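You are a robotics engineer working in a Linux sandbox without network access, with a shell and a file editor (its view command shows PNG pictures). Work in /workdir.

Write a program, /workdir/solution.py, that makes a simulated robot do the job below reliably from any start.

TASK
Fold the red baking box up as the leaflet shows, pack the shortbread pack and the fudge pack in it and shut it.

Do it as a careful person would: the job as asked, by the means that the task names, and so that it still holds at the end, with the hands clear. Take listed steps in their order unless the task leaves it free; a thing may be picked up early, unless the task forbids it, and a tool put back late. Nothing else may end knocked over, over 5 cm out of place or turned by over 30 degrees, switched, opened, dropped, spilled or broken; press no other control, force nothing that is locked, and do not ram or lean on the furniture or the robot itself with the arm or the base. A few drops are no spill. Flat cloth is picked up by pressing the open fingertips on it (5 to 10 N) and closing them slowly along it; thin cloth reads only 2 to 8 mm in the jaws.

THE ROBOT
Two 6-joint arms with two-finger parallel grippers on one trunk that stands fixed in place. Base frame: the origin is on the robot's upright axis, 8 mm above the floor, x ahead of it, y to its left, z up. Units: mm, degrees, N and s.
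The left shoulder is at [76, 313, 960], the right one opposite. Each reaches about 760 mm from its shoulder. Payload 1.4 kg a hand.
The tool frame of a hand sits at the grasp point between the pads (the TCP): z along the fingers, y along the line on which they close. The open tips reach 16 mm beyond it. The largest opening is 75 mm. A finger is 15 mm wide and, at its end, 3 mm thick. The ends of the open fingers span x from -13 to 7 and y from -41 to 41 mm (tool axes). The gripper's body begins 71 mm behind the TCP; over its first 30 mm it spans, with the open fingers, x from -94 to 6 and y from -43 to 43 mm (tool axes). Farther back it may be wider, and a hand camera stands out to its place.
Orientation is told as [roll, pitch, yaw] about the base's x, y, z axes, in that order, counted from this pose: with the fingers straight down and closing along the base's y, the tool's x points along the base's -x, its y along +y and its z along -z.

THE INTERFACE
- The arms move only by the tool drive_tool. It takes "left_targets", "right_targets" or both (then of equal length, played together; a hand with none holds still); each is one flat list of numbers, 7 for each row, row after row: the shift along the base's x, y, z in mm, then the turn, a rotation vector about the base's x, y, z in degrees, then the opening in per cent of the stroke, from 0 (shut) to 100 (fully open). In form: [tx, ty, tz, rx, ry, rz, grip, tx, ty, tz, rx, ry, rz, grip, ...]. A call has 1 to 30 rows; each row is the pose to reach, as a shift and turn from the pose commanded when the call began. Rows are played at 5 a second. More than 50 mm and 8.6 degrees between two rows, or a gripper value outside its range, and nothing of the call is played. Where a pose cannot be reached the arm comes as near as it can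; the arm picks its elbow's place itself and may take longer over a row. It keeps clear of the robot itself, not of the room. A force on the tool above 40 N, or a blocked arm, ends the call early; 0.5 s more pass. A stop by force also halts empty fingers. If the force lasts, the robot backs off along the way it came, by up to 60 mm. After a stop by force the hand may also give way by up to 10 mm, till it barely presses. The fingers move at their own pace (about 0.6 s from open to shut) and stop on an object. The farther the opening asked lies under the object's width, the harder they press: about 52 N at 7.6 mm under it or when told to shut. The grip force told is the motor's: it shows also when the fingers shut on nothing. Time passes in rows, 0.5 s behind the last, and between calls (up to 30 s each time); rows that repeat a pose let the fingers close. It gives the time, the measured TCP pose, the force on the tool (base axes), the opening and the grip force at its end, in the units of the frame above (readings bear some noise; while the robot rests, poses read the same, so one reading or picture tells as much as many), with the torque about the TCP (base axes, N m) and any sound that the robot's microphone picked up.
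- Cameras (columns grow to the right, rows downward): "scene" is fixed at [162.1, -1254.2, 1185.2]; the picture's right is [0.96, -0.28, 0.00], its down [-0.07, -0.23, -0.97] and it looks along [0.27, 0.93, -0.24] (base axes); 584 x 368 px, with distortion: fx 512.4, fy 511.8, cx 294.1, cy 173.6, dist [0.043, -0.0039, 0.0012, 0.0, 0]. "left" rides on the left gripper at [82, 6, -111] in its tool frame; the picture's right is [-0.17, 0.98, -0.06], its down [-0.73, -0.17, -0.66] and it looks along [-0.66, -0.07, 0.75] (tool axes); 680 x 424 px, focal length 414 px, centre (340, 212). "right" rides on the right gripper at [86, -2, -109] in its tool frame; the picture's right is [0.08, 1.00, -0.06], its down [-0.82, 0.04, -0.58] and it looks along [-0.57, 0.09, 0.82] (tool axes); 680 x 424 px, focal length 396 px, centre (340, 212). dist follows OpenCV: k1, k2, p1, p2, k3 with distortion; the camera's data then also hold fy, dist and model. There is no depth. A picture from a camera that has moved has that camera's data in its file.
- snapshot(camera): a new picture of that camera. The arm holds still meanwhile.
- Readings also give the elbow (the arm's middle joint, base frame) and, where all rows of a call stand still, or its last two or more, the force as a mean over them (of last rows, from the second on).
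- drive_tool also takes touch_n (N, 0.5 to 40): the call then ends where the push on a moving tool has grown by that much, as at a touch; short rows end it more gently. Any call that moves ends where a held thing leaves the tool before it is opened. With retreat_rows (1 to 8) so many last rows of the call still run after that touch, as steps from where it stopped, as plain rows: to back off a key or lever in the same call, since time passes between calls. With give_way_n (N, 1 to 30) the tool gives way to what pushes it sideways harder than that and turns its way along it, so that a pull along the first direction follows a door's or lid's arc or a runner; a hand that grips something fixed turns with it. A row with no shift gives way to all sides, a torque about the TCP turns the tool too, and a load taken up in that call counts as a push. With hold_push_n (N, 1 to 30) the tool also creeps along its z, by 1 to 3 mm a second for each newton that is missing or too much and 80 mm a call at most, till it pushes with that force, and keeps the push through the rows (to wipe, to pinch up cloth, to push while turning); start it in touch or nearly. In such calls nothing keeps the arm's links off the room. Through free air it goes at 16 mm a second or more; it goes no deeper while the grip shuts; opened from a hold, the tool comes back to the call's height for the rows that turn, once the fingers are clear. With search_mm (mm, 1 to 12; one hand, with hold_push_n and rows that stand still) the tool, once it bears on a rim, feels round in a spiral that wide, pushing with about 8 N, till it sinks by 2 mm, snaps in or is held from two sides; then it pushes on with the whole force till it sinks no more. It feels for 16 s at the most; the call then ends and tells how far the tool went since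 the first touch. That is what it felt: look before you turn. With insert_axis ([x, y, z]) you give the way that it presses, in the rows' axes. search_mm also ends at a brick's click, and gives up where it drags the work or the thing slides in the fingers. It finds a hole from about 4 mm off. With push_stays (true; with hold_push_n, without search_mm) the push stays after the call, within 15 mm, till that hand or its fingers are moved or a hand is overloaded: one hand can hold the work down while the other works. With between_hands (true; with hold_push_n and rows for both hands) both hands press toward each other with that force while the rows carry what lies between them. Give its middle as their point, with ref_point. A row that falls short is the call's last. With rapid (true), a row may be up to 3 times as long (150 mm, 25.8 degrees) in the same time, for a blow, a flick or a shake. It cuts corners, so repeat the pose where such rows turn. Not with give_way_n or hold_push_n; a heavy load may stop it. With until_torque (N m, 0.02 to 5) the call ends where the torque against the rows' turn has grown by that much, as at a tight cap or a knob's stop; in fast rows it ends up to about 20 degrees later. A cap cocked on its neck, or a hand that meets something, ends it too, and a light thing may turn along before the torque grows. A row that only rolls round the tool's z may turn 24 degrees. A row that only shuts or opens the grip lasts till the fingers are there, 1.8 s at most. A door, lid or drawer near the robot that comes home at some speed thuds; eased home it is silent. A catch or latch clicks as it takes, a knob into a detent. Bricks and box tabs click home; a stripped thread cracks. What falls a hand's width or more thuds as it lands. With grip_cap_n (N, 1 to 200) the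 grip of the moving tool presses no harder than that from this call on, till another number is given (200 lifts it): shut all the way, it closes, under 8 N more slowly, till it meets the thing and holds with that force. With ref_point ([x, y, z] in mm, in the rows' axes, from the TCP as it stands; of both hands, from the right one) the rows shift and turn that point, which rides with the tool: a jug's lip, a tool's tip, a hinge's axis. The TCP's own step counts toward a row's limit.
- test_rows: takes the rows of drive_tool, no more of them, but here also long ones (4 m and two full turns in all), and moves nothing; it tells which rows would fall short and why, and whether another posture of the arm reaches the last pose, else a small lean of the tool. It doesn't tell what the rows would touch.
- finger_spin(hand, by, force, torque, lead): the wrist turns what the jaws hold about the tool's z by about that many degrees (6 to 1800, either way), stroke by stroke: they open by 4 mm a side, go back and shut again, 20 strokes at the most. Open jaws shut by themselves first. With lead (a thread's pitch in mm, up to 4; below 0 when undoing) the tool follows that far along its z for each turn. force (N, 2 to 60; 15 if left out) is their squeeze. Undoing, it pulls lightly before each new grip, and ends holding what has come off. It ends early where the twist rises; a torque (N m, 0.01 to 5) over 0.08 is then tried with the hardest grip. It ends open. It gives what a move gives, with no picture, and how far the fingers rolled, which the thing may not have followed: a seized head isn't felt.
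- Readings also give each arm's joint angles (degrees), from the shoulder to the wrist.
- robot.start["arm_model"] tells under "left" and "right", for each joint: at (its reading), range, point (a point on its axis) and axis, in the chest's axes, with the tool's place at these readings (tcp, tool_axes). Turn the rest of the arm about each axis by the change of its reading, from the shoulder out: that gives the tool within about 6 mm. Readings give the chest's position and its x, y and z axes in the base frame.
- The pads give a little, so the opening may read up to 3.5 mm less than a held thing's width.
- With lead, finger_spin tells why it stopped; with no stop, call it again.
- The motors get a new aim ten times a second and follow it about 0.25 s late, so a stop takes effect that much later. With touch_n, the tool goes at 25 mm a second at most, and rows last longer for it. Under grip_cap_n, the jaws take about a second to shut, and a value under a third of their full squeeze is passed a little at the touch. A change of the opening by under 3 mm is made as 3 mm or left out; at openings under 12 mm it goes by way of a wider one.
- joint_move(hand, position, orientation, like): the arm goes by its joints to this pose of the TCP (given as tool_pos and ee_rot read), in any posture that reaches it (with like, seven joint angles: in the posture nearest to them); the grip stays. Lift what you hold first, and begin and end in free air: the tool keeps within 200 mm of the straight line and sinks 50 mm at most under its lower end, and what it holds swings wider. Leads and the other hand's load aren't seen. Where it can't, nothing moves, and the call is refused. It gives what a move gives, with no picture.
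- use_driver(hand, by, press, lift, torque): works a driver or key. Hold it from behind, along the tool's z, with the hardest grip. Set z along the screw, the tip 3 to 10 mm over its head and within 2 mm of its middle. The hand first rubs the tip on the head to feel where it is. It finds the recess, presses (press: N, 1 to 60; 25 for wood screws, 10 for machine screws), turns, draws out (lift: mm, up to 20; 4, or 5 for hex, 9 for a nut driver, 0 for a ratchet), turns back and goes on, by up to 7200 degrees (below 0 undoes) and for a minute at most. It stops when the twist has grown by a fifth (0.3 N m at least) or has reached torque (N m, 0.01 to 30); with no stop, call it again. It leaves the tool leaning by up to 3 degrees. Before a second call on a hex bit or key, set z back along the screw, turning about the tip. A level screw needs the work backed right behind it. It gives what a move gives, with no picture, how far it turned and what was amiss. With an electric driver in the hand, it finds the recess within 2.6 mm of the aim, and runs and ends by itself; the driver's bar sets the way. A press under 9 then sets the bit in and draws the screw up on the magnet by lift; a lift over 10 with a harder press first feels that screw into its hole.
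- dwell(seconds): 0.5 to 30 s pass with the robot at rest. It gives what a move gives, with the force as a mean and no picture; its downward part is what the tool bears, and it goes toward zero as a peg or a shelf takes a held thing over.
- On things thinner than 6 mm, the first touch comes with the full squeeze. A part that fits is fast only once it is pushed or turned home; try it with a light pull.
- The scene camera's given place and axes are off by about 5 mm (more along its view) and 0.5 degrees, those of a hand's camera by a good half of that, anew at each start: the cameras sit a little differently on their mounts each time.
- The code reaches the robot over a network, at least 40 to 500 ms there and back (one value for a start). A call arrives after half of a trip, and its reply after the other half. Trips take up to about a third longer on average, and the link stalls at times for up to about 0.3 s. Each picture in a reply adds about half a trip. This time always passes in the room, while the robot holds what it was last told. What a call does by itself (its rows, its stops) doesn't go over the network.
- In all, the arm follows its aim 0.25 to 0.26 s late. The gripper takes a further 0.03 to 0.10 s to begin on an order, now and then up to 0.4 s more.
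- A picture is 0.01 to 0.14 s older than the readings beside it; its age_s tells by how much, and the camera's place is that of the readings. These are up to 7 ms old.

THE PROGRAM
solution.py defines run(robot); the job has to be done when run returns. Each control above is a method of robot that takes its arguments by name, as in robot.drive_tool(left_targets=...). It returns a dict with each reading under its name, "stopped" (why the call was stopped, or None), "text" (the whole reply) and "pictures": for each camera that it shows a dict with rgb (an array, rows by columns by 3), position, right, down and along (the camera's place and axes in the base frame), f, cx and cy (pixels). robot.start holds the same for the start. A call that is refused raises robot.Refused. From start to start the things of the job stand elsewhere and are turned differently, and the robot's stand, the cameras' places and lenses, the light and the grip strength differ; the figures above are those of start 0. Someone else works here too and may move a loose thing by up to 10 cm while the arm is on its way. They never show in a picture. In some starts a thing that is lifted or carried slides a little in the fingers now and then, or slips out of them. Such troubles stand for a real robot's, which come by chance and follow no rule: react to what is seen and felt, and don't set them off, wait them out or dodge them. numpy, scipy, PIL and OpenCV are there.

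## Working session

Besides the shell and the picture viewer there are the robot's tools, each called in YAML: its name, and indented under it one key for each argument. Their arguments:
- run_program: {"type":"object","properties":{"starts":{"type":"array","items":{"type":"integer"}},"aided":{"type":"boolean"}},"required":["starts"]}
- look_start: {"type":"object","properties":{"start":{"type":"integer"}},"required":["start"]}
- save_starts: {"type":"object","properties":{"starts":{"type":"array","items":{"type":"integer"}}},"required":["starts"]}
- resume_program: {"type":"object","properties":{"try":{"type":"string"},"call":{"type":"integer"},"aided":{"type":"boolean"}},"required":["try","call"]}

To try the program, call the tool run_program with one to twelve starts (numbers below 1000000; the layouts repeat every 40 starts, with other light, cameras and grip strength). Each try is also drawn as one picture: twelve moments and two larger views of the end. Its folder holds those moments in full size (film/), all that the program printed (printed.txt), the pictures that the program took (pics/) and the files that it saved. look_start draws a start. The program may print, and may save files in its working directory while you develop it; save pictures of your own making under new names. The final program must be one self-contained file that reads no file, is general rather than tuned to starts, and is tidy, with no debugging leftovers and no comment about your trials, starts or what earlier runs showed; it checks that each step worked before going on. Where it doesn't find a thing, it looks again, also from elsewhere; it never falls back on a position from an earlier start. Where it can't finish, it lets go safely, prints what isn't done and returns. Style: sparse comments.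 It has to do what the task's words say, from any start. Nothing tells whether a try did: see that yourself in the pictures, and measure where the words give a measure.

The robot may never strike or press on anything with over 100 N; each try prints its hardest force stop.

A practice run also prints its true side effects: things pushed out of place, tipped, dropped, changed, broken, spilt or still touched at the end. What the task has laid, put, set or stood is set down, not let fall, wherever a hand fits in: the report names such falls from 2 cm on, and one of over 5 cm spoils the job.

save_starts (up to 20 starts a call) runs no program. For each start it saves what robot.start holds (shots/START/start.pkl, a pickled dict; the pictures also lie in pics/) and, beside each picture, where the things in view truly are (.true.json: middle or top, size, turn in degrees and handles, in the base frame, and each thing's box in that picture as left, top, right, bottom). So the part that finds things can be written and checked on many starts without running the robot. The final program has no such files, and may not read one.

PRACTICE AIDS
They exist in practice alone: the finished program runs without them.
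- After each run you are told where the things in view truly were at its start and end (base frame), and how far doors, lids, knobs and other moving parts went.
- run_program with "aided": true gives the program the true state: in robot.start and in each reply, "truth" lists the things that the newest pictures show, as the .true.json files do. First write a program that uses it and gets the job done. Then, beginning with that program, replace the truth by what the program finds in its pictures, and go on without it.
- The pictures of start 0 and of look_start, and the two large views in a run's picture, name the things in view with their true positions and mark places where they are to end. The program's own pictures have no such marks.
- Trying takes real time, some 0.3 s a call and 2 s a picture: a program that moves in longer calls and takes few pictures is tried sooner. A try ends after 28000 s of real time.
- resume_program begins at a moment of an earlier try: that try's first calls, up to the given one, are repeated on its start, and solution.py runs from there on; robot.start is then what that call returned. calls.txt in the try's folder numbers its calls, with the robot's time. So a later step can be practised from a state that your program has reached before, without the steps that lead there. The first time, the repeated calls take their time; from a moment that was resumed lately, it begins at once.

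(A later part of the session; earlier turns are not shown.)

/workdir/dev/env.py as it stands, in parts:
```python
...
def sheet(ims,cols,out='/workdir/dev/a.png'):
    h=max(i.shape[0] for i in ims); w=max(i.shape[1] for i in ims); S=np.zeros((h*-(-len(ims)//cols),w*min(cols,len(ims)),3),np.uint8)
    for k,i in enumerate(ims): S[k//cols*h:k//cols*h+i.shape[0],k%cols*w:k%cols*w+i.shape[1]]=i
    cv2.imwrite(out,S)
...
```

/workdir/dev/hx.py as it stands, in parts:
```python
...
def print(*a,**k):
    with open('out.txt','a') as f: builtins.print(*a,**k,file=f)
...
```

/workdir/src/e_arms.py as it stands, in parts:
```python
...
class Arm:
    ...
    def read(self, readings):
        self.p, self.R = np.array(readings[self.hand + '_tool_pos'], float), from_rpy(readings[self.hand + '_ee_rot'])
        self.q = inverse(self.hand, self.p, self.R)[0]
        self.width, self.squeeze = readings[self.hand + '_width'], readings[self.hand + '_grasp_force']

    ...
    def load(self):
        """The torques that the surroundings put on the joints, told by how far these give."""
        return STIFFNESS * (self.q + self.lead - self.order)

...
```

View /workdir/dev/a.png

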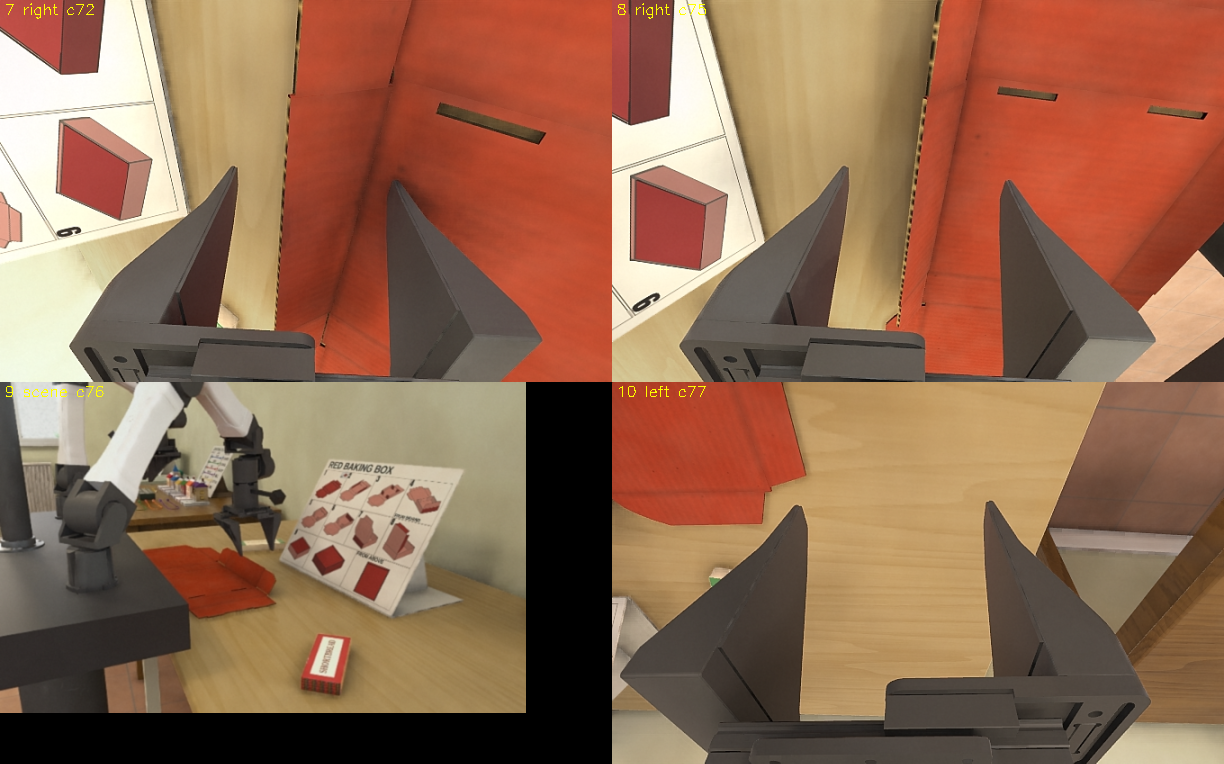

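```bash
cd /workdir; cat src/c_camera.py src/d_track.py src/e_arms.py
```

```text
# ---------------------------------------------------------------- cameras

class Camera:
    def __init__(self, pic, eye=None, axes=None):
        self.pic = pic
        self.eye = np.array(pic['position'], float) if eye is None else eye
        self.axes = np.column_stack([pic['right'], pic['down'], pic['along']]) if axes is None else axes
        self.focal = np.array([pic['f'], pic.get('fy') or pic['f']])
        self.centre = np.array([pic['cx'], pic['cy']])
        self.size = np.array(pic['rgb'].shape[1::-1])

    def corrected(self, error, pivot):
        R = rot(error[:3])
        return Camera(self.pic, R @ (self.eye - pivot) + pivot + error[3:], R @ self.axes)

    def distort(self, xy):
        if self.pic.get('dist') is None:
            return xy
        k1, k2, p1, p2, k3 = self.pic['dist']
        x, y = xy[..., 0], xy[..., 1]
        r = np.minimum(x * x + y * y, 1.2)
        return np.stack([x * k + 2 * p1 * x * y + p2 * (r + 2 * x * x), y * k + p1 * (r + 2 * y * y) + 2 * p2 * x * y], -1)

    def depth(self, points):
        return (points - self.eye) @ self.axes[:, 2]

    def project(self, points):
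        d = (points - self.eye) @ self.axes
        return self.distort(d[..., :2] / np.maximum(d[..., 2:], 1.)) * self.focal + self.centre

    def sees(self, points, border=4):
        uv = self.project(points)
        return (self.depth(points) > 40) & (uv > border).all(-1) & (uv < self.size - 1 - border).all(-1)

    def on_level(self, uv, z):
        xy = seen = (np.asarray(uv, float) - self.centre) / self.focal
        for _ in range(8):
            xy = xy + seen - self.distort(xy)
        ray = np.concatenate([xy, np.ones_like(xy[..., :1])], -1) @ self.axes.T
        return self.eye + ray * (z - self.eye[2]) / np.minimum(ray[..., 2:], -1e-3)

    def normals(self, points, along, outward):
        """Pixels of points on lines, and the lines' normals in the picture."""
        uv = self.project(points)
        n = unit((self.project(points + along) - uv)[:, ::-1] * [1, -1])
        return uv, n * np.where(((self.project(points + outward) - uv) * n).sum(1) < 0, -1, 1)[:, None]


def sample(image, uv, order=1):
    return ndimage.map_coordinates(image, [uv[..., 1], uv[..., 0]], order=order, mode='nearest')


def peaks(response, weight=1.):
    """For each row the place of its best peak, between samples, and its height."""
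    k = (response * weight)[:, 1:-1].argmax(1) + 1
    a, b, c = (response[np.arange(len(k)), k + d] for d in (-1, 0, 1))
    return k + np.clip(.5 * (a - c) / np.minimum(a - 2 * b + c, -1e-9), -1, 1), b


FINGER_END = np.array([[-19.1, 0, 0], [-4.8, 0, 16], [6.1, 0, 15.7], [6.1, 2.7, 15.7], [6.1, 7.6, -12]])


def mount_error(pic, p, R, width):
    """Shift (tool axes) of a hand camera from its given place, told by where it sees the fingertips."""
    cam = Camera(pic)
    red = cv2.GaussianBlur(pic['rgb'][..., 0].astype(np.float32), (0, 0), .8)
    gy, gx = np.gradient(np.sqrt(red))
    shifts = np.mgrid[-35:36, -35:36].reshape(2, -1, 1).transpose(1, 2, 0)
    found = []
    for s in (1, -1):
        corners = (FINGER_END + [0, width / 2, 0]) * [1, s, 1] @ R.T + p
        marks = [(a + (b - a) * f, unit(b - a)) for a, b, n, inset in zip(corners, corners[1:], (10, 10, 4, 20), (.15, .15, .35, .15))
                 for f in np.linspace(inset, 1 - inset, n)]
        points, along = map(np.array, zip(*marks))
        uv = cam.project(points)
        n = unit((cam.project(points + along) - uv)[:, ::-1] * [s, -s])
        contrast = sample(gx, uv + shifts, 0) * n[:, 0] + sample(gy, uv + shifts, 0) * n[:, 1]
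        uv = uv + shifts[np.tanh(2 * contrast).sum(1).argmax()]
        profile = sample(red, uv[:, None] + n[:, None] * np.arange(-3, 3.1, .5)[:, None], 3)
        found.append((points, uv + n * (peaks(np.gradient(profile, axis=1))[0] / 2 - 3)[:, None], n))
    points, seen, n = map(np.vstack, zip(*found))
    fit = least_squares(lambda d: np.r_[2 * ((cam.project(points - R @ d) - seen) * n).sum(1), d / 3], np.zeros(3), loss='soft_l1')
    return fit.x, np.percentile(abs(fit.fun), 75) / 2


class View:
    """A picture prepared for finding the red card's edges."""

    def __init__(self, name, cam, q=None, load=0.):
        self.name, self.cam, self.q, self.load = name, cam, q, load
        rgb = cv2.GaussianBlur(cam.pic['rgb'].astype(np.float32), (0, 0), .7)
        self.tone = np.log((rgb[..., 0] + 8) / (rgb[..., 1] + 8))
        self.red = rgb[..., 0] - 1.35 * rgb[..., 1]
        dark = ((self.tone < .3) & (rgb.max(2) < 135)).astype(np.uint8)
        self.hidden = cv2.dilate(cv2.morphologyEx(dark, cv2.MORPH_OPEN, np.ones((9, 9), np.uint8)), np.ones((13, 13), np.uint8))

    def rims(self, cam, box):
        """The samples at which a red face should border on something that is not red."""
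        points, out, face = box.edges(cam.eye)
        uv, n = cam.normals(points, np.cross(face, out), out)
        pixel = cam.depth(points)[:, None] / cam.focal[0]
        beside = points + n @ cam.axes[:, :2].T * pixel * 3
        cut_width = ((cam.project(points - 2 * HALF_CARD * face) - uv) * n).sum(1)
        ok = cam.sees(points) & (box.first_hit(cam.eye, points - out) > .995) & (sample(self.hidden, uv, 0) == 0)
        ok &= (unit(cam.eye - points) * face).sum(1) > .12
        ok &= np.isinf(box.first_hit(cam.eye, beside)) | (EDGE_CUT & (cut_width > 1.5) & (panel_at(EDGE_POINT + 4 * EDGE_NORMAL) < 0))
        return np.flatnonzero(ok), points[ok], uv[ok], n[ok]

    def search(self, uv, n, reach):
        steps = np.arange(-reach - 1, reach + 1.1, .5)
        profile = sample(self.red, uv[:, None] + n[:, None] * steps[:, None])
        fall = -ndimage.gaussian_filter1d(profile, 1.2 if reach < 8 else 3, axis=1, order=1, mode='nearest')
        k, height = peaks(fall, np.exp(-.5 * (steps / reach) ** 2))
        return steps[0] + k / 2, height > 2


# ---------------------------------------------------------------- what is where

TIP = np.array([.6, 0, 16])
PLACE, TILT, YAW = np.arange(3), np.arange(3, 5), 5
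ANGLE = {name: 6 + i for i, name in enumerate(CREASES)}
ERRORS = {'scene': np.arange(20, 26), 'left': np.arange(26, 53), 'right': np.arange(53, 80)}
# Of an arm: joint offsets, bending per N m, turn and shift of its foot, turn of its camera, the local rest.
ARM_MEAN = np.r_[np.zeros(6), .03, .03, .05, .55, .85, .5, 0, -.8, 0, np.zeros(12)]
ARM_SPREAD = np.r_[.8, 1, .8, 3.5, 2, 2.5, .01, .03, .04, .3, .4, .3, .3, .4, .3, 12, 5, 3, .35, .35, .35, .15, .15, .15, .8, .8, .8]


def weight_torques(hand, q):
    _, R, axes, at = forward(hand, q)
    masses = ((1, 1.3, (at[1] + at[2]) / 2), (2, .9, (at[2] + at[3]) / 2), (3, .45, at[4] + axes[4] * 50 * SIDE[hand]),
              (4, .35, at[4] + R[:, 2] * 10), (5, .75, at[4] + R[:, 2] * 75))
    return np.array([sum(np.cross(c - at[j], -.00981 * m * Z) @ axes[j] for link, m, c in masses if link >= j) for j in range(6)])


def twist(axes, points, pivot):
    """Turn and shift at the pivot for a degree about each axis."""
    return np.vstack([axes.T, np.radians(np.cross(axes, pivot - points)).T])


class Tracker:
    """A Kalman filter over the box's pose, its creases and the errors of the arms and cameras."""

    def __init__(self):
        self.x = np.r_[np.zeros(26), ARM_MEAN, ARM_MEAN]
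        self.P = np.diag(np.r_[20, 20, 12, .1, .1, 4, np.full(14, .3), .5, .5, .5, 6, 6, 6, ARM_SPREAD, ARM_SPREAD] ** 2)
        self.posture = {}

    @property
    def box(self):
        return Box(self.x[PLACE], rot([*self.x[TILT], 0]) @ spin(2, self.x[YAW]), {name: self.x[i] for name, i in ANGLE.items()})

    def doubt(self, index):
        return np.sqrt(self.P[index, index])

    def expect(self, name, angle, spread):
        i = ANGLE[name]
        self.P[i] = self.P[:, i] = 0
        self.x[i], self.P[i, i] = angle, spread ** 2

    def unsettle(self, shift, turn, creases=0.):
        for i, spread in ((0, shift), (1, shift), (YAW, turn), *((i, creases * (abs(self.x[i]) > 5) + .1) for i in ANGLE.values())):
            self.P[i, i] += spread ** 2

    def true_pose(self, hand, q, load=0.):
        """Where the point between the fingertips truly is at these readings, and how that depends on the arm's errors."""
        e, foot = self.x[ERRORS[hand]], shoulder(hand)
        torque = weight_torques(hand, q) + load
        p, R, axes, points = forward(hand, q + e[:6] + e[6:12] * torque)
        tip = p + R @ TIP
        joints = twist(axes, points, tip)
        slope = np.hstack([joints, joints * torque, twist(np.eye(3), foot, tip), np.eye(6)[:, 3:], twist(R.T, tip, tip), np.eye(6)])
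        return rot(e[12:15]) @ (tip - foot) + foot + e[15:18] + e[24:], rot(e[12:15] + e[21:24]) @ R, slope

    def joints_for(self, hand, tip, R):
        """The readings at which the unloaded hand truly has this pose, and their margin."""
        e, foot = self.x[ERRORS[hand]], shoulder(hand)
        R = rot(-e[12:15] - e[21:24]) @ R
        q, margin = inverse(hand, rot(-e[12:15]) @ (tip - foot - e[15:18] - e[24:]) + foot - R @ TIP, R)
        read = q - e[:6]
        read = read - e[6:12] * weight_torques(hand, read)
        return read, min(np.minimum(read - LOW, HIGH - read).min(), margin if q[2] < LOW[2] else np.inf)

    def camera(self, view):
        if view.name == 'scene':
            error = self.x[ERRORS['scene']]
            return view.cam.corrected(error, view.cam.eye), view.cam.eye, np.eye(6)
        p, R, _, _ = forward(view.name, view.q)
        tip, true_R, slope = self.true_pose(view.name, view.q, view.load)
        turn = rotvec(true_R @ rot(self.x[ERRORS[view.name]][18:21]) @ R.T)
        return view.cam.corrected(np.r_[turn, tip - p - R @ TIP], p + R @ TIP), tip, slope

    def moved(self, hand, q):
        """The local part of an arm's error fades as the arm leaves the posture in which it was seen."""
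        keep = np.exp(-np.linalg.norm(q - self.posture.get(hand, q)) / 40)
        local = ERRORS[hand][21:]
        self.x[local] *= keep
        self.P[local] *= keep
        self.P[:, local] *= keep
        self.P[local, local] += (1.02 - keep ** 2) * ARM_SPREAD[21:] ** 2
        self.posture[hand] = q

    def edge_equations(self, view, reach):
        box = self.box
        cam, pivot, slope = self.camera(view)
        index, points, uv, n = view.rims(cam, box)
        miss, found = view.search(uv, n, reach)
        pull = np.stack([((cam.project(points + e) - uv) * n).sum(1) * 10 for e in .1 * np.eye(3)], 1)
        A = np.zeros((len(index), len(self.x)))
        A[:, :6] = np.hstack([pull, np.radians(np.cross(points - box.origin, pull))])
        for k, name in enumerate(CREASES):
            middle, _, axis = box.crease(name)
            A[:, ANGLE[name]] = HANGS[EDGE_PANEL[index], k] * np.radians(np.cross(points - middle, pull) @ axis)
        A[:, ERRORS[view.name]] = -np.hstack([np.radians(np.cross(points - pivot, pull)), pull]) @ slope
        return A, miss, found, index

    def update(self, views, reaches=(12, 8, 6, 4, 3, 3)):
        """Fits the box's edges to the pictures; gives the share of the expected edges that were found."""
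        prior, trust = self.x.copy(), np.linalg.inv(self.P)
        for reach in reaches:
            A, miss, found, _ = map(np.concatenate, zip(*(self.edge_equations(view, reach) for view in views)))
            scale = max(.6, reach / 5)
            weight = found / (1 + (miss / scale) ** 2) / (2.5 * scale) ** 2
            information = trust + A.T @ (A * weight[:, None])
            self.x = self.x + np.linalg.solve(information, A.T @ (weight * miss) + trust @ (prior - self.x))
        self.P = np.linalg.inv(information)
        return (found & (abs(miss) < 1.5)).sum() / max(len(miss), 20)


# ---------------------------------------------------------------- moving the arms

STIFFNESS = np.radians([75., 80, 80, 10, 10, 10])
FRICTION = np.array([.25, .75, .55, .45, .35, .4])
STROKE = 75.


class Unfinished(Exception):
    pass


class Aim:
    """A true hand pose, given by a fingertip (finger +1 or -1) or the point between them, and the force it exerts there."""

    def __init__(self, point, R, width, finger=0, force=(0, 0, 0)):
        self.point, self.R, self.width, self.finger = np.array(point, float), R, width, finger
        self.force = np.array(force, float)
        self.tip = self.point - R[:, 1] * finger * width / 2

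    def but(self, shift=(0, 0, 0), **changes):
        return Aim(**{'point': self.point + shift, 'R': self.R, 'width': self.width, 'finger': self.finger, 'force': self.force, **changes})

    def toward(self, other, f):
        def mix(a, b):
            return a + (b - a) * f
        return Aim(mix(self.point, other.point), rot(f * rotvec(other.R @ self.R.T)) @ self.R,
                   mix(self.width, other.width), mix(self.finger, other.finger), mix(self.force, other.force))


class Arm:
    def __init__(self, hand, tracker, readings):
        self.hand, self.tracker = hand, tracker
        self.read(readings)
        self.order, self.grip = self.q.copy(), self.width
        self.lead, self.extra = np.zeros(6), np.zeros(6)
        self.aim = None

    def read(self, readings):
        self.p, self.R = np.array(readings[self.hand + '_tool_pos'], float), from_rpy(readings[self.hand + '_ee_rot'])
        self.q = inverse(self.hand, self.p, self.R)[0]
        self.width, self.squeeze = readings[self.hand + '_width'], readings[self.hand + '_grasp_force']

    @property
    def load(self):
        """The torques that the surroundings put on the joints, told by how far these give."""
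        return STIFFNESS * (self.q + self.lead - self.order)

    def now(self, finger=0):
        tip, R, _ = self.tracker.true_pose(self.hand, self.q, self.load)
        return Aim(tip + R[:, 1] * finger * self.width / 2, R, self.width, finger)

    def levers(self, q, aim):
        p, R, axes, points = forward(self.hand, q)
        return np.cross(axes, p + R @ TIP + aim.point - aim.tip - points) / 1000

    def force(self, finger=0):
        """The force that the fingertip exerts."""
        doubt = STIFFNESS * FRICTION
        return np.linalg.lstsq(self.levers(self.q, self.now(finger)) / doubt[:, None], -self.load / doubt, rcond=None)[0]

    def give(self, q, aim):
        bending = self.tracker.x[ERRORS[self.hand]][6:12]
        return self.levers(q, aim) @ aim.force * (1 / STIFFNESS + bending)

    def orders(self, aims):
        """Joint orders that make up for the joints' softness and friction along these aims."""
        q, rows = self.tracker.joints_for(self.hand, self.now().tip, self.now().R)[0], []
        for aim in aims:
            before, q = q, self.tracker.joints_for(self.hand, aim.tip, aim.R)[0]
            self.lead = np.clip(self.lead + 15 * (q - before), -FRICTION, FRICTION)
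            rows.append((q + self.give(q, aim) + self.lead + self.extra, aim.width))
        self.aim = aims[-1]
        return rows


class Rig:
    """The robot, moved and seen in true coordinates."""

    def __init__(self, robot):
        self.robot, self.tracker = robot, Tracker()
        self.arms = {hand: Arm(hand, self.tracker, robot.start) for hand in HANDS}
        self.mount = dict.fromkeys(HANDS, np.zeros(3))
        self.sounds = []

    def view(self, name, pic=None):
        cam = Camera(pic or self.robot.snapshot(camera=name)['pictures'][name])
        if name == 'scene':
            return View(name, cam)
        arm = self.arms[name]
        cam.eye = cam.eye + arm.R @ self.mount[name]
        self.tracker.moved(name, arm.q)
        return View(name, cam, arm.q, arm.load)

    def play(self, orders, **options):
        """Plays rows of (joint order, opening) for one hand or both; False if the robot cut them short."""
        rows = {hand: [(self.arms[hand].order, self.arms[hand].grip)] for hand in orders}
        for step in zip(*orders.values()):
            step = [(np.clip(q, LOW + .5, HIGH - .5), width) for q, width in step]
            poses = [(forward(hand, rows[hand][-1][0]), forward(hand, q)) for hand, (q, _) in zip(orders, step)]
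            n = int(max(max(np.linalg.norm(b[0] - a[0]) / 46, np.linalg.norm(rotvec(b[1] @ a[1].T)) / 7.6) for a, b in poses)) + 1
            for hand, (q, width) in zip(orders, step):
                before = rows[hand][-1][0]
                rows[hand] += [(before + (q - before) * (k + 1) / n, width) for k in range(n)]
        done, count = 1, len(rows[hand])
        while done < count:
            begin = {hand: forward(hand, self.arms[hand].order) for hand in orders}
            targets, turned, first = {hand + '_targets': [] for hand in orders}, 0, done
            while done < min(count, first + 30) and turned < 80:
                for hand, (p0, R0, _, _) in begin.items():
                    arm = self.arms[hand]
                    arm.order, arm.grip = rows[hand][done]
                    p, R, _, _ = forward(hand, arm.order)
                    turn = rotvec(R @ R0.T)
                    turned = max(turned, np.linalg.norm(turn))
                    targets[hand + '_targets'] += map(float, (*(p - p0), *turn, np.clip(100 * arm.grip / STROKE, 0, 100)))
                done += 1
            reply = self.heard(self.robot.drive_tool(**targets, **options))
            if reply['stopped'] or any('out of reach' in key for key in reply):
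                for hand in orders:
                    self.arms[hand].order, self.arms[hand].aim = self.arms[hand].q.copy(), None
                    self.arms[hand].extra = np.zeros(6)
                return False
        return True

    def heard(self, reply):
        for arm in self.arms.values():
            arm.read(reply)
        self.sounds += [str(value) for key, value in reply.items() if 'sound' in key and value]
        return reply

    def move(self, hand, *aims, step=12., **options):
        """Straight lines through the aims, step mm a row."""
        arm = self.arms[hand]
        path = [arm.aim or arm.now().but(width=arm.grip)]
        for aim in aims:
            last = path[-1]
            n = int(max(np.linalg.norm(aim.tip - last.tip) / step, np.linalg.norm(rotvec(aim.R @ last.R.T)) / min(7.5, step),
                        np.linalg.norm(aim.force - last.force) / 6)) + 1
            path += [last.toward(aim, (k + 1) / n) for k in range(n)]
        return self.play({hand: arm.orders(path[1:])}, **options)

    def settle(self, hand, tolerance=1., tries=3, limit=4.):
        """Corrects the order till the hand is at its aim, with at most limit newtons more."""
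        arm = self.arms[hand]
        for _ in range(tries):
            aim, now = arm.aim, arm.now(arm.aim.finger)
            if np.linalg.norm(now.point - aim.point) < tolerance:
                return True
            q, at = (self.tracker.joints_for(hand, pose.tip, pose.R)[0] for pose in (aim, now))
            lead = np.clip(arm.lead + 15 * (q - at), -FRICTION, FRICTION)
            bound = FRICTION + limit * np.linalg.norm(arm.levers(q, aim), axis=1) / STIFFNESS
            arm.extra = np.clip(arm.order + q - at + lead - arm.lead - (q + arm.give(q, aim) + lead), -bound, bound)
            if not self.play({hand: arm.orders([aim])}):
                return False
        return np.linalg.norm(arm.now(arm.aim.finger).point - arm.aim.point) < tolerance

    def travel(self, aims):
        """Moves one hand or both through free air by their joints."""
        ends = {hand: self.tracker.joints_for(hand, aim.tip, aim.R)[0] for hand, aim in aims.items()}
        n = int(max(abs((q - self.arms[hand].q) / [5, 5, 6, 7, 7, 7]).max() for hand, q in ends.items())) + 1
        orders = {}
        for hand, q in ends.items():
            arm = self.arms[hand]
            arm.lead, arm.extra, arm.aim = np.clip(15 * (q - arm.q), -FRICTION, FRICTION), np.zeros(6), aims[hand]
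            orders[hand] = [(arm.q + (q - arm.q) * f + arm.lead, arm.aim.width) for f in (*np.linspace(0, 1 - .3 / n, n + 1)[1:], 1)]
        return self.play(orders)
```

```bash
cd /workdir/dev; cat hx.py xp.py x1.py mk.sh o.sh dry.py env.py; ls ../runs | tail -40; ls ../pics | head -30
```

```text
# ---- development harness
import pickle, builtins, os
np.set_printoptions(precision=1,suppress=True,linewidth=170)
def print(*a,**k):
    with open('out.txt','a') as f: builtins.print(*a,**k,file=f)
TRUE={'left side':'left side','right side':'right side','left front ear':'left front ear','right front ear':'right front ear','left back ear':'left back ear','right back ear':'right back ear','front wall':'front','wall top':'rim','inner wall':'inner','back wall':'back','lid':'lid','left lid wing':'left wing','right lid wing':'right wing','lid flap':'flap'}
def short(n): return ''.join(w[0] for w in n.split()).upper() if ' ' in n else n
def fv(v,f='%.0f'): return '('+' '.join(f%x for x in v)+')'
class Spy:
    def __init__(s,r): s.r=r; s.start=r.start; s.Refused=r.Refused; s.T={}; s.calls=0; s.clock=0; s.note(r.start)
    def note(s,r):
        s.now={t['name'].replace('red baking box ','').replace('red baking ',''):t for t in r.get('truth') or []}; s.T.update(s.now); s.clock=r.get('clock',s.clock); s.last=r if 'clock' in r else getattr(s,'last',r)
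        ex={k:v for k,v in r.items() if not k.startswith(('left_','right_','chest')) and k not in('text','clock','truth','pictures','taken','arm_model','stops so far') and 'joints allow' not in k and 'mean' not in k and v is not None}
        if ex and 'clock' in r and s.calls: print('  !',s.calls,str(r['stopped'][:90] if r.get('stopped') else ex).replace('out of reach, approached as far as the arm can','short')[:260])
        return r
    def __getattr__(s,k):
        def f(**a): s.calls+=1; return s.note(getattr(s.r,k)(**a))
        return f
    def angles(s): return {TRUE[k]:t['now'] for k,t in s.now.items() if k in TRUE}
class Dev:
    log=[]; shown={}
    def view(s,name,pic=None):
        v=super().view(name,pic); p=dict(v.cam.pic); p['rgb']=cv2.imencode('.png',p['rgb'])[1]
        s.log.append(dict(name=name,pic=p,eye=v.cam.eye,q=v.q,load=v.load,x=s.tracker.x.copy(),P=s.tracker.P.copy(),truth=dict(s.robot.now),call=s.robot.calls,arms={h:(a.q,a.load,a.width) for h,a in s.arms.items()})); return v
    def inject(s):
        for n,a in s.robot.angles().items(): s.tracker.expect(n,a,.4)
    def boot(s):
        T=s.robot.T; t=s.tracker; st=s.robot.start
        t.x[PLACE]=T['box']['centre']; t.x[YAW]=T['box']['yaw']
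        if 'lid' in T and (np.array(T['lid']['centre'])-t.x[PLACE])@t.box.R[:,1]<0: t.x[YAW]+=180
        t.P[PLACE,PLACE]=.3; t.P[YAW,YAW]=.1
        for h in HANDS: s.mount[h]=mount_error(st['pictures'][h],s.arms[h].p,s.arms[h].R,s.arms[h].width)[0]
    def cal(s,h,wide=False):
        v=s.view(h); s.inject(); a=s.arms[h].now().tip-s.tracker.box.origin if h in HANDS else 0
        k=s.tracker.update([v],(60,60,40,30,20,12,8,6,4,3,3) if wide else (16,12,8,6,4,3,3)); s.log[-1]['post']=s.tracker.x.copy()
        print('cal',h,'#%d'%(len(s.log)-1),'%.2f'%k,fv(s.arms[h].now().tip-s.tracker.box.origin-a,'%.1f') if h in HANDS else '')
    def show(s,h,tag=''):
        a=s.arms[h]; b=s.tracker.box; f=a.aim.finger if a.aim else 0; n=a.now(f); out=''
        for k,v in s.robot.angles().items():
            if abs(v-s.shown.get(k,0))>.45: out+=' %s=%.1f'%(short(k),v); s.shown[k]=v
        t=s.robot.now.get('box')
        if t:
            d=np.r_[b.R.T@(t['centre']-b.origin),(t['yaw']-b.yaw+90)%180-90,t['tilt']]
            if abs(d).max()>=1: out+=' dB'+fv(d)
        print(s.robot.calls,tag,h[0],'at',fv(b.R.T@(n.point-b.origin)),'e',fv(b.R.T@(n.point-a.aim.point)) if a.aim else '','r',fv(b.R.T@rvec_(n.R@a.aim.R.T)) if a.aim else '','F',fv(b.R.T@a.force(f),'%.1f'),'|%.0f'%np.linalg.norm(s.robot.last.get(h+'_contact_force',0)),'w%.0f/%.0f'%(a.width,a.squeeze),out)
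    def keep(s,name='state'):
        d={k:v for k,v in s.__dict__.items() if k not in('robot',)}; d['shown']=s.shown
        pickle.dump(dump(d),open('%s_%d.pkl'%(name,s.robot.calls),'wb')); print('kept',name,s.robot.calls,'t=%.0f'%s.robot.clock)
    def restore(s,blob,calls):
        import base64,zlib
        s.__dict__.update(undump(pickle.loads(zlib.decompress(base64.b64decode(blob))),{})); s.robot.calls=calls
        for a in s.arms.values(): a.tracker=s.tracker
    def save(s): pickle.dump(s.log,open('log.pkl','wb'))
rvec_=rotvec
def dump(o):
    if isinstance(o,np.ndarray): return ('@nd',o.tolist())
    if isinstance(o,np.generic): return o.item()
    if isinstance(o,dict): return {k:dump(v) for k,v in o.items()}
    if isinstance(o,(list,tuple)): return type(o)(dump(v) for v in o)
    if hasattr(o,'__dict__'): return ('@obj',type(o).__name__,dump({k:v for k,v in o.__dict__.items() if not(k=='tracker' and type(o).__name__=='Arm')}))
    return o
def undump(o,m):
    if isinstance(o,tuple) and o and isinstance(o[0],str):
        if o[0]=='@nd': return np.array(o[1])
        if o[0]=='@obj': x=object.__new__(globals()[o[1]]); x.__dict__.update(undump(o[2],m)); return x
    if isinstance(o,dict): return {k:undump(v,m) for k,v in o.items()}
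    if isinstance(o,(list,tuple)): return type(o)(undump(v,m) for v in o)
    return o
def frame(z,y):
    z=unit(z); y=unit(y-z*(y@z)); return np.column_stack([np.cross(y,z),y,z])
class R_(Dev,Rig): pass
def pick(g,h,pt,Rs): return max(Rs,key=lambda R:g.tracker.joints_for(h,pt,R)[1])
def hold(g,h,xy,lean,press=18):
    b=g.tracker.box; z=b.R@unit([*(-np.array(lean)),-1]); y=b.R@[*lean,0]
    R=pick(g,h,b.at(*xy),[frame(z,y),frame(z,-y)]); A=lambda z,f=0:Aim(g.tracker.box.at(*xy,z),R,0,force=-f*Z)
    g.travel({h:A(70)}); g.show(h,'over'); g.cal(h,True)
    g.move(h,A(15)); g.show(h,'near'); g.cal(h); g.move(h,A(1.5),A(1.5,3),step=4); g.show(h,'touch'); g.move(h,A(1.5,press)); g.show(h,'hold')
def lift(g,h,name,L,y,lean,roll=6):
    c,u,ax=g.tracker.box.crease(name); b=g.tracker.box
    T=rot(-ax*roll)@rot(np.cross(Z,b.R@Y)*lean)
    R=pick(g,h,c+u*L,[T@frame(-Z,u),T@frame(-Z,-u)]); f=np.sign(R[:,1]@u)
    def A(r,a=0,dz=0,push=0,turn=0,down=0):
        c,u,ax=g.tracker.box.crease(name); d=u*cos(a)+Z*sin(a); n=Z*cos(a)-u*sin(a)
        return Aim(c+b.R@Y*y+d*r+Z*(dz+5.5*abs(sin(lean))),R,75,f,-push*d+turn*n-down*Z)
    return A
def pinch(g,h,name,L,y,f,lean=0,top=22,cap=15,press=20,bb=10,s=0):
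    def B(a=0,dz=0,press=0,open_=0,push=0):
        b=g.tracker.box; c,u,ax=b.crease(name)
        r,z=bb+L*cos(a)+1.5*sin(a),L*sin(a)-L*sin(s)-1.5*cos(a)-1.5
        return Aim(c+y*b.R[:,1]-u*bb+Z*(1.5+dz),rot(ax*atan2(z,r))@rot(np.cross(Z,b.R[:,1])*lean)@frame(-Z,f*u),min(75,np.hypot(r,z)+open_),-f,-press*Z-push*u)
    if not s:
        g.travel({h:B(dz=70,open_=5)}); g.cal(h,True)
        g.move(h,B(dz=14,open_=5)); g.cal(h)
    g.move(h,B(s-1,dz=12,open_=5),B(s-1,open_=5),B(s-1,open_=5,press=6),B(s-1,open_=5,press=press,push=3),step=4); g.show(h,'land')
    g.move(h,B(s-1,press=press,push=3).but(width=L*cos(s)-10),grip_cap_n=cap); g.show(h,'squeeze')
    for a in (np.linspace(s,top,9)[1:] if s else [top]):
        ok=g.move(h,B(a,press=press,push=3).but(width=L*cos(s)-10),step=3); g.show(h,'roll%d'%a)
        if not ok: print(g.robot.last['text'][:900]); raise SystemExit
    g.move(h,B(top,open_=28,press=press/2),grip_cap_n=200); g.move(h,B(s,dz=20,open_=10)); g.show(h,'off')
def run(robot):
    g=R_(Spy(robot)); g.restore(BLOB,CALLS)
    try:
        h='right'; L=47.7; name='right side'; f=-1; bb=40
        g.tracker.unsettle(4,2); g.cal(h)
        def B(roll,w,dz=0,press=0):
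            b=g.tracker.box; c,u,ax=b.crease(name)
            return Aim(c-50*b.R[:,1]-u*bb+Z*(3+dz),rot(ax*roll)@frame(-Z,f*u),w,-f,-press*Z)
        g.move(h,B(3,75,15),B(3,75),B(3,75,press=20),step=5); g.show(h,'land')
        g.move(h,B(3,45,press=20)); g.show(h,'close')
        g.move(h,B(32,45,press=20),step=5); g.show(h,'roll')
        for top,wait in((110,0),(110,10),(125,0),(140,0),(150,0),(160,0),(170,0)):
            w=bb*sin(top)/sin(top-32)+1.5
            g.move(h,B(32,w,press=20)); g.show(h,'top%d'%top)
            if wait: g.robot.dwell(seconds=wait)
            g.move(h,B(32,75,press=20)); g.show(h,'  open'); g.view(h)
            if g.shown[name]>84: break
        g.heard(g.robot.dwell(seconds=20)); g.show(h,'dwell')
        g.move(h,B(5,75,press=10),B(5,75),B(5,75,dz=70)); g.show(h,'up'); g.cal(h); g.cal('scene'); g.cal('left',True)
        g.keep()
    except SystemExit: pass
    finally: g.save()
#!/bin/bash
# usage: mk.sh exp.py [state file]
cd /workdir; cat src/*.py dev/hx.py dev/xp.py dev/$1 > solution.py
if [ -n "$2" ]; then python3 - $2 >> solution.py <<'P'
import sys,zlib,base64,re
print("BLOB=%r\nCALLS=%s"%(base64.b64encode(zlib.compress(open(sys.argv[1],'rb').read())).decode(),re.findall(r'_(\d+)\.pkl',sys.argv[1])[0]))
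P
else echo "BLOB=None" >> solution.py; fi
#!/bin/bash
d=$(ls -d /workdir/runs/* | tail -1); echo $d; date +%d_%T; cat $d/out.txt; tail -5 $d/printed.txt
[ -n "$1" ] && python3 /workdir/dev/mont.py $(basename $d) "$@"
exit 0
import sys,builtins,pickle,json,os
import numpy as np
s=int(sys.argv[1]); os.chdir('/tmp')
G={}; exec(compile(open('/workdir/solution.py').read(),'/workdir/solution.py','exec'),G)
st=pickle.load(open(f'/workdir/shots/{s}/start.pkl','rb'))
tr=[t for c in('scene','left','right') for t in json.load(open(f'/workdir/shots/{s}/pics/000_{c}.true.json'))['things']]
st['truth']=tr if not G['BLOB'] else []
class M:
    class Refused(Exception): pass
    start=st; cur=dict(st,stopped=None); n=0; rows=0
    def rep(m): return {k:v for k,v in m.cur.items() if k.startswith(('left_','right_')) or k in('clock','stopped','truth')}
    def snapshot(m,camera): m.n+=1; return dict(pictures={camera:dict(st['pictures'][camera])},truth=st['truth'])
    def put(m,h,p,R): m.cur[h+'_tool_pos']=p; m.cur[h+'_ee_rot']=G['to_rpy'](R); return G['inverse'](h,p,R)
    def dwell(m,seconds): m.n+=1; return m.rep()
    def drive_tool(m,**k):
        m.n+=1
        for h in('left','right'):
            if h+'_targets' in k:
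                p0=np.array(m.cur[h+'_tool_pos']); R0=G['from_rpy'](m.cur[h+'_ee_rot']); w=[]; rows=np.reshape(k[h+'_targets'],(-1,7)); m.rows+=len(rows); last=np.zeros(7)
                for r in rows:
                    w.append(m.put(h,p0+r[:3],G['rot'](r[3:6])@R0)); m.cur[h+'_width']=r[6]*.75
                    assert np.linalg.norm(r[:3]-last[:3])<50 and np.linalg.norm(G['rotvec'](G['rot'](r[3:6])@G['rot'](last[3:6]).T))<8.6; last=r
                q,g=min(w,key=lambda a:a[1])
                if g<2: print(' limit',m.n,h,q.round(),round(g,1))
        return m.rep()
m=M()
if G['BLOB']:
    old=G['Dev'].restore
    def restore(s,*a):
        old(s,*a)
        for h,arm in s.arms.items(): m.put(h,*G['forward'](h,arm.order)[:2])
    G['Dev'].restore=restore
G['print']=print if len(sys.argv)>2 else lambda *a,**k:None
G['Dev'].cal=lambda s,*a,**k:None; G['Dev'].save=lambda s:None
G['run'](m); print('calls',m.n,'rows',m.rows)
import glob,pickle,sys,json
for _f in sorted(glob.glob('/workdir/src/*.py')): exec(compile(open(_f).read(),_f,'exec'))
exec(open('/workdir/dev/hx.py').read()); from builtins import print
def rundir(n=''): return sorted(glob.glob('/workdir/runs/%s*'%n))[-1]
def runlog(n=''): return pickle.load(open(rundir(n)+'/log.pkl','rb'))
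def mkview(e):
    p=dict(e['pic']); p['rgb']=cv2.imdecode(p['rgb'],1); c=Camera(p); c.eye=e['eye']; return View(e['name'],c,e['q'],e['load'])
def overlay(v,t,sc=1):
    im=cv2.resize(np.ascontiguousarray(v.cam.pic['rgb'][:,:,::-1]),None,fx=sc,fy=sc,interpolation=cv2.INTER_AREA)
    if t is not None:
        i,P,uv,n=v.rims(t.camera(v)[0],t.box); m,f=v.search(uv,n,3)
        for u,ok in zip(uv,f&(abs(m)<1.5)): cv2.circle(im,tuple(np.round((u+.5)*sc-.5).astype(int).tolist()),1,(0,255,0) if ok else (255,60,0),-1)
    return im
def sheet(ims,cols,out='/workdir/dev/a.png'):
    h=max(i.shape[0] for i in ims); w=max(i.shape[1] for i in ims); S=np.zeros((h*-(-len(ims)//cols),w*min(cols,len(ims)),3),np.uint8)
    for k,i in enumerate(ims): S[k//cols*h:k//cols*h+i.shape[0],k%cols*w:k%cols*w+i.shape[1]]=i
    cv2.imwrite(out,S)
def shot(s):
    T={}
    for c in ('scene','left','right'):
        for t in json.load(open(f'/workdir/shots/{s}/pics/000_{c}.true.json'))['things']: T[t['name'].replace('red baking box ','').replace('red baking ','')]=t
    return pickle.load(open(f'/workdir/shots/{s}/start.pkl','rb')),T
002_start1
004_start0
005_start2
006_start9
007_start9
008_start9
009_start9
010_start21
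010_start9
011_start21
012_start10
013_start10
014_start10
015_start10
016_start10
017_start10
018_start10
019_start10
020_start9
021_start9
022_start9
023_start9
024_start11
024_start21
025_start11
026_start11
027_start11
028_start11
029_start11
030_start11
031_start11
032_start11
033_start11
034_start11
035_start11
```

```bash
cd /workdir; python3 -c "
import json
d=json.load(open('shots/11/pics/000_scene.true.json'))
for t in d['things']: print(t)
print({k:v for k,v in d.items() if k!='things'})
" | cut -c1-420; cat runs/035_start11/out.txt | cut -c1-170; ls dev/*.png pics runs/035_start11 runs/035_start11/pics | head -60
```

```text
{'name': 'red baking box', 'centre': [349.0, -44.0, 743.0], 'size': [173.0, 183.0, 3.0], 'yaw': 1.0, 'tilt': 0, 'foot_top_z': [741.0, 744.0], 'box': [190, 204, 300, 242]}
{'name': 'shortbread pack', 'centre': [352.0, -476.0, 751.0], 'size': [135.0, 52.0, 20.0], 'yaw': 47.0, 'tilt': 0, 'foot_top_z': [741.0, 761.0], 'box': [334, 280, 390, 349]}
{'name': 'red baking box inside', 'top': [349.0, -42.0, 744.0], 'size': [146.0, 146.0], 'yaw': 1.0}
{'name': 'fudge pack', 'centre': [570.0, 185.0, 751.0], 'size': [135.0, 52.0, 20.0], 'yaw': 167.0, 'tilt': 0, 'foot_top_z': [741.0, 761.0], 'box': [264, 174, 317, 189]}
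{'name': 'red baking box inner wall', 'centre': [352.0, -214.0, 743.0], 'handles': [[352.0, -230.0, 743.0]], 'moves': 'turns', 'axis': [-1.0, -0.02, 0.0], 'pivot': [352.0, -190.0, 743.0], 'now': 0.0, 'shut_open': [90.0, 0.0], 'box': [230, 236, 325, 262]}
{'name': 'red baking box wall top', 'centre': [351.0, -187.0, 743.0], 'moves': 'turns', 'axis': [-1.0, -0.02, 0.0], 'pivot': [351.0, -184.0, 743.0], 'now': -0.0, 'shut_open': [90.0, 0.0], 'box': [229, 235, 313, 251]}
{'name': 'red baking box front wall', 'centre': [351.0, -160.0, 743.0], 'moves': 'turns', 'axis': [-1.0, -0.02, 0.0], 'pivot': [351.0, -136.0, 743.0], 'now': -0.0, 'shut_open': [90.0, 0.0], 'box': [218, 226, 314, 251]}
{'name': 'red baking box left front ear', 'centre': [241.0, -163.0, 743.0], 'handles': [[251.0, -186.0, 743.0]], 'moves': 'turns', 'axis': [-1.0, -0.02, 0.0], 'pivot': [239.0, -134.0, 743.0], 'now': -0.0, 'shut_open': [90.0, 0.0], 'box': [206, 241, 227, 257]}
{'name': 'red baking box lid flap', 'centre': [343.0, 288.0, 743.0], 'handles': [[343.0, 301.0, 743.0]], 'moves': 'turns', 'axis': [1.0, 0.02, 0.0], 'pivot': [344.0, 269.0, 743.0], 'now': 0.0, 'shut_open': [90.0, 0.0], 'box': [171, 180, 227, 190]}
{'name': 'red baking box right front ear', 'centre': [462.0, -160.0, 743.0], 'handles': [[458.0, -182.0, 743.0]], 'moves': 'turns', 'axis': [-1.0, -0.02, 0.0], 'pivot': [462.0, -130.0, 743.0], 'now': -0.0, 'shut_open': [90.0, 0.0], 'box': [302, 223, 331, 236]}
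{'name': 'red baking box left side', 'centre': [238.0, -46.0, 743.0], 'moves': 'turns', 'axis': [-0.02, 1.0, 0.0], 'pivot': [263.0, -45.0, 743.0], 'now': 0.0, 'shut_open': [90.0, 0.0], 'box': [182, 214, 217, 242]}
{'name': 'red baking box left lid wing', 'centre': [244.0, 184.0, 743.0], 'handles': [[231.0, 194.0, 743.0]], 'moves': 'turns', 'axis': [-0.02, 1.0, 0.0], 'pivot': [263.0, 181.0, 743.0], 'now': 0.0, 'shut_open': [90.0, 0.0], 'box': [162, 190, 185, 209]}
{'name': 'red baking box lid', 'centre': [345.0, 182.0, 743.0], 'moves': 'turns', 'axis': [1.0, 0.02, 0.0], 'pivot': [347.0, 96.0, 743.0], 'now': 0.0, 'shut_open': [90.0, 0.0], 'box': [168, 182, 253, 208]}
{'name': 'red baking box right side', 'centre': [460.0, -42.0, 743.0], 'moves': 'turns', 'axis': [0.02, -1.0, 0.0], 'pivot': [436.0, -43.0, 743.0], 'now': 0.0, 'shut_open': [90.0, 0.0], 'box': [265, 201, 321, 226]}
{'name': 'red baking box right lid wing', 'centre': [446.0, 187.0, 743.0], 'handles': [[459.0, 198.0, 743.0]], 'moves': 'turns', 'axis': [0.02, -1.0, 0.0], 'pivot': [427.0, 184.0, 743.0], 'now': 0.0, 'shut_open': [90.0, 0.0], 'box': [231, 182, 261, 199]}
{'name': 'leaflet', 'centre': [650.0, -171.0, 874.0], 'size': [420.0, 193.0, 265.0], 'yaw': -89.0, 'tilt': 0, 'foot_top_z': [741.0, 1007.0], 'box': [310, 85, 517, 263]}
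{'time_s': 0.0}
cal right #0 0.63 (4.0 -0.9 -0.3)
48 land r at (43 -51 3) e (-3 -1 0) r (-0 0 -0) F (0.1 0.1 -20.2) |23 w75/0  dB(-0 1 0 0 0)
49 close r at (51 -50 4) e (5 -0 1) r (1 -1 -0) F (-0.2 0.4 -18.3) |19 w45/1  RS=78.7 dB(-0 1 0 0 0)
50 roll r at (52 -52 4) e (6 -2 1) r (1 -1 -0) F (-2.9 0.8 -15.8) |18 w44/0  RS=102.0 dB(-0 1 0 0 0)
51 top110 r at (52 -53 3) e (5 -3 0) r (0 -1 -0) F (-2.8 0.8 -16.7) |22 w40/0  RS=107.3 dB(-0 1 0 0 0)
52   open r at (54 -53 4) e (8 -3 1) r (-0 -2 -1) F (-2.1 0.6 -18.6) |17 w74/0  RS=57.0 dB(-0 1 0 0 0)
54 top110 r at (60 -48 6) e (13 2 3) r (2 -3 -1) F (-4.5 0.7 -15.4) |17 w42/9  RS=53.8 dB(-24 7 0 -4 0)
56   open r at (58 -46 5) e (12 4 2) r (1 -3 -1) F (-2.2 0.3 -18.8) |15 w74/0  dB(-25 8 0 -4 0)
58 top125 r at (60 -46 9) e (13 4 6) r (2 -3 -1) F (-3.4 0.7 -16.7) |22 w37/10  RS=59.8 dB(-26 7 0 -3 0)
59   open r at (57 -46 5) e (10 4 2) r (1 -2 -0) F (-1.3 0.0 -20.2) |19 w74/0  RS=56.4 dB(-27 8 0 -3 0)
61 top140 r at (61 -44 14) e (14 6 11) r (2 -3 -1) F (-1.2 0.4 -20.6) |23 w31/11  RS=66.4 dB(-27 8 0 -3 0)
62   open r at (54 -42 5) e (8 8 2) r (1 -2 -0) F (-0.0 -0.5 -22.2) |21 w74/0  RS=57.0 dB(-30 9 0 -4 0)
  ! 64 stopped in row 3 (right hand): the held thing left the tool; the commanded pose is now the
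64 top150 r at (66 -37 12) e  r  F (0.2 -0.1 -0.8) |1 w25/2  RS=92.2 dB(-26 6 1 -2 1)
65   open r at (53 -38 5) e (7 12 2) r (2 -1 1) F (-0.6 -0.5 -18.8) |18 w74/0  RS=57.0 dB(-31 7 0 -2 0)
  ! 67 stopped in row 3 (right hand): the force on the tool passed its limit at 66 N (the reading
67 top160 r at (60 -37 9) e  r  F (0.1 -0.1 -0.6) |2 w20/2  RS=97.0 front=1.0 LFE=0.5 dB(-31 6 0 -1 0)
68   open r at (51 -37 5) e (4 13 2) r (3 -0 1) F (-0.6 -0.7 -17.8) |17 w74/0  RS=57.0 dB(-33 7 0 -1 0)
70 top170 r at (44 -39 3) e (-2 11 0) r (1 1 2) F (2.1 -1.1 -22.5) |26 w12/0  RS=119.9 dB(-29 6 0 0 0)
71   open r at (45 -36 4) e (-1 14 1) r (2 1 1) F (1.8 -1.1 -22.4) |21 w74/0  RS=60.1 dB(-29 6 0 0 0)
73 dwell r at (46 -36 4) e (-1 14 1) r (2 1 1) F (1.7 -1.1 -22.4) |20 w74/0  dB(-29 5 0 0 0)
74 up r at (38 -52 68) e (-9 -2 -5) r (0 3 1) F (1.7 0.0 2.3) |4 w75/0  dB(-29 4 0 0 0)
cal right #8 0.00 (0.2 -1.0 -0.1)
cal scene #9 0.49 
cal left #10 1.00 (31.4 -4.3 -2.8)
kept state 77 t=128
dev/a.png
dev/b.png
dev/m0.png
dev/m1.png
dev/m2.png
dev/m3.png

pics:

runs/035_start11:
calls.txt
film
film.png
log.pkl
out.txt
pics
printed.txt
solution.py
state_77.pkl

runs/035_start11/pics:
061_right.json
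061_right.png
068_right.json
068_right.png
074_right.json
074_right.png
077_right.json
077_right.png
081_right.json
081_right.png
084_right.json
084_right.png
088_right.json
088_right.png
091_right.json
091_right.png
095_right.json
095_right.png
096_scene.json
096_scene.png
097_left.json
097_left.png
```

```bash
cd /workdir; ls runs; for r in 001* ; do :; done; ls runs/00*/pics | head -80; cat dev/mont.py
```

```text
002_start1
004_start0
005_start2
006_start9
007_start9
008_start9
009_start9
010_start21
010_start9
011_start21
012_start10
013_start10
014_start10
015_start10
016_start10
017_start10
018_start10
019_start10
020_start9
021_start9
022_start9
023_start9
024_start11
024_start21
025_start11
026_start11
027_start11
028_start11
029_start11
030_start11
031_start11
032_start11
033_start11
034_start11
035_start11
runs/002_start1/pics:
000_left.json
000_left.png
000_right.json
000_right.png
000_scene.json
000_scene.png

runs/004_start0/pics:
000_left.json
000_left.png
000_right.json
000_right.png
000_scene.json
000_scene.png
002_right.json
002_right.png
004_right.json
004_right.png
006_right.json
006_right.png
008_right.json
008_right.png
014_left.json
014_left.png
015_scene.json
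015_scene.png

runs/005_start2/pics:
000_left.json
000_left.png
000_right.json
000_right.png
000_scene.json
000_scene.png
003_scene.json
003_scene.png
005_scene.json
005_scene.png
007_scene.json
007_scene.png
009_scene.json
009_scene.png
011_scene.json
011_scene.png
013_scene.json
013_scene.png
016_scene.json
016_scene.png
018_scene.json
018_scene.png
020_scene.json
020_scene.png
022_scene.json
022_scene.png
024_scene.json
024_scene.png
026_scene.json
026_scene.png
033_right.json
033_right.png
036_right.json
036_right.png

runs/006_start9/pics:
000_left.json
000_left.png
000_right.json
000_right.png
000_scene.json
000_scene.png
011_right.json
011_right.png
012_left.json
012_left.png
018_right.json
018_right.png
019_scene.json
019_scene.png
028_right.json
# mont.py run sel cols scale [overlay]
exec(open('/workdir/dev/env.py').read())
a=sys.argv[1:]+[None]*5; L=runlog(a[0] or ''); sel=a[1] or ':'
idx=eval('list(range(len(L)))[%s]'%sel) if ':' in sel else eval('[%s]'%sel); ims=[]
for i in idx:
    e=L[i]; t=None
    if a[4]: t=Tracker(); t.x=e.get('post',e['x'])
    im=overlay(mkview(e),t,float(a[3] or .65)); cv2.putText(im,'%d %s c%d'%(i,e['name'],e['call']),(4,14),0,.5,(0,255,255)); ims.append(im)
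sheet(ims,int(a[2] or 3))
```

```bash
cd /workdir; python3 -c "
exec(open('dev/env.py').read())
ims=[cv2.resize(cv2.imread('runs/004_start0/pics/%03d_right.png'%k),None,fx=.9,fy=.9) for k in (2,4,6,8)]
sheet(ims,2)"
```

```text
(no output)
```

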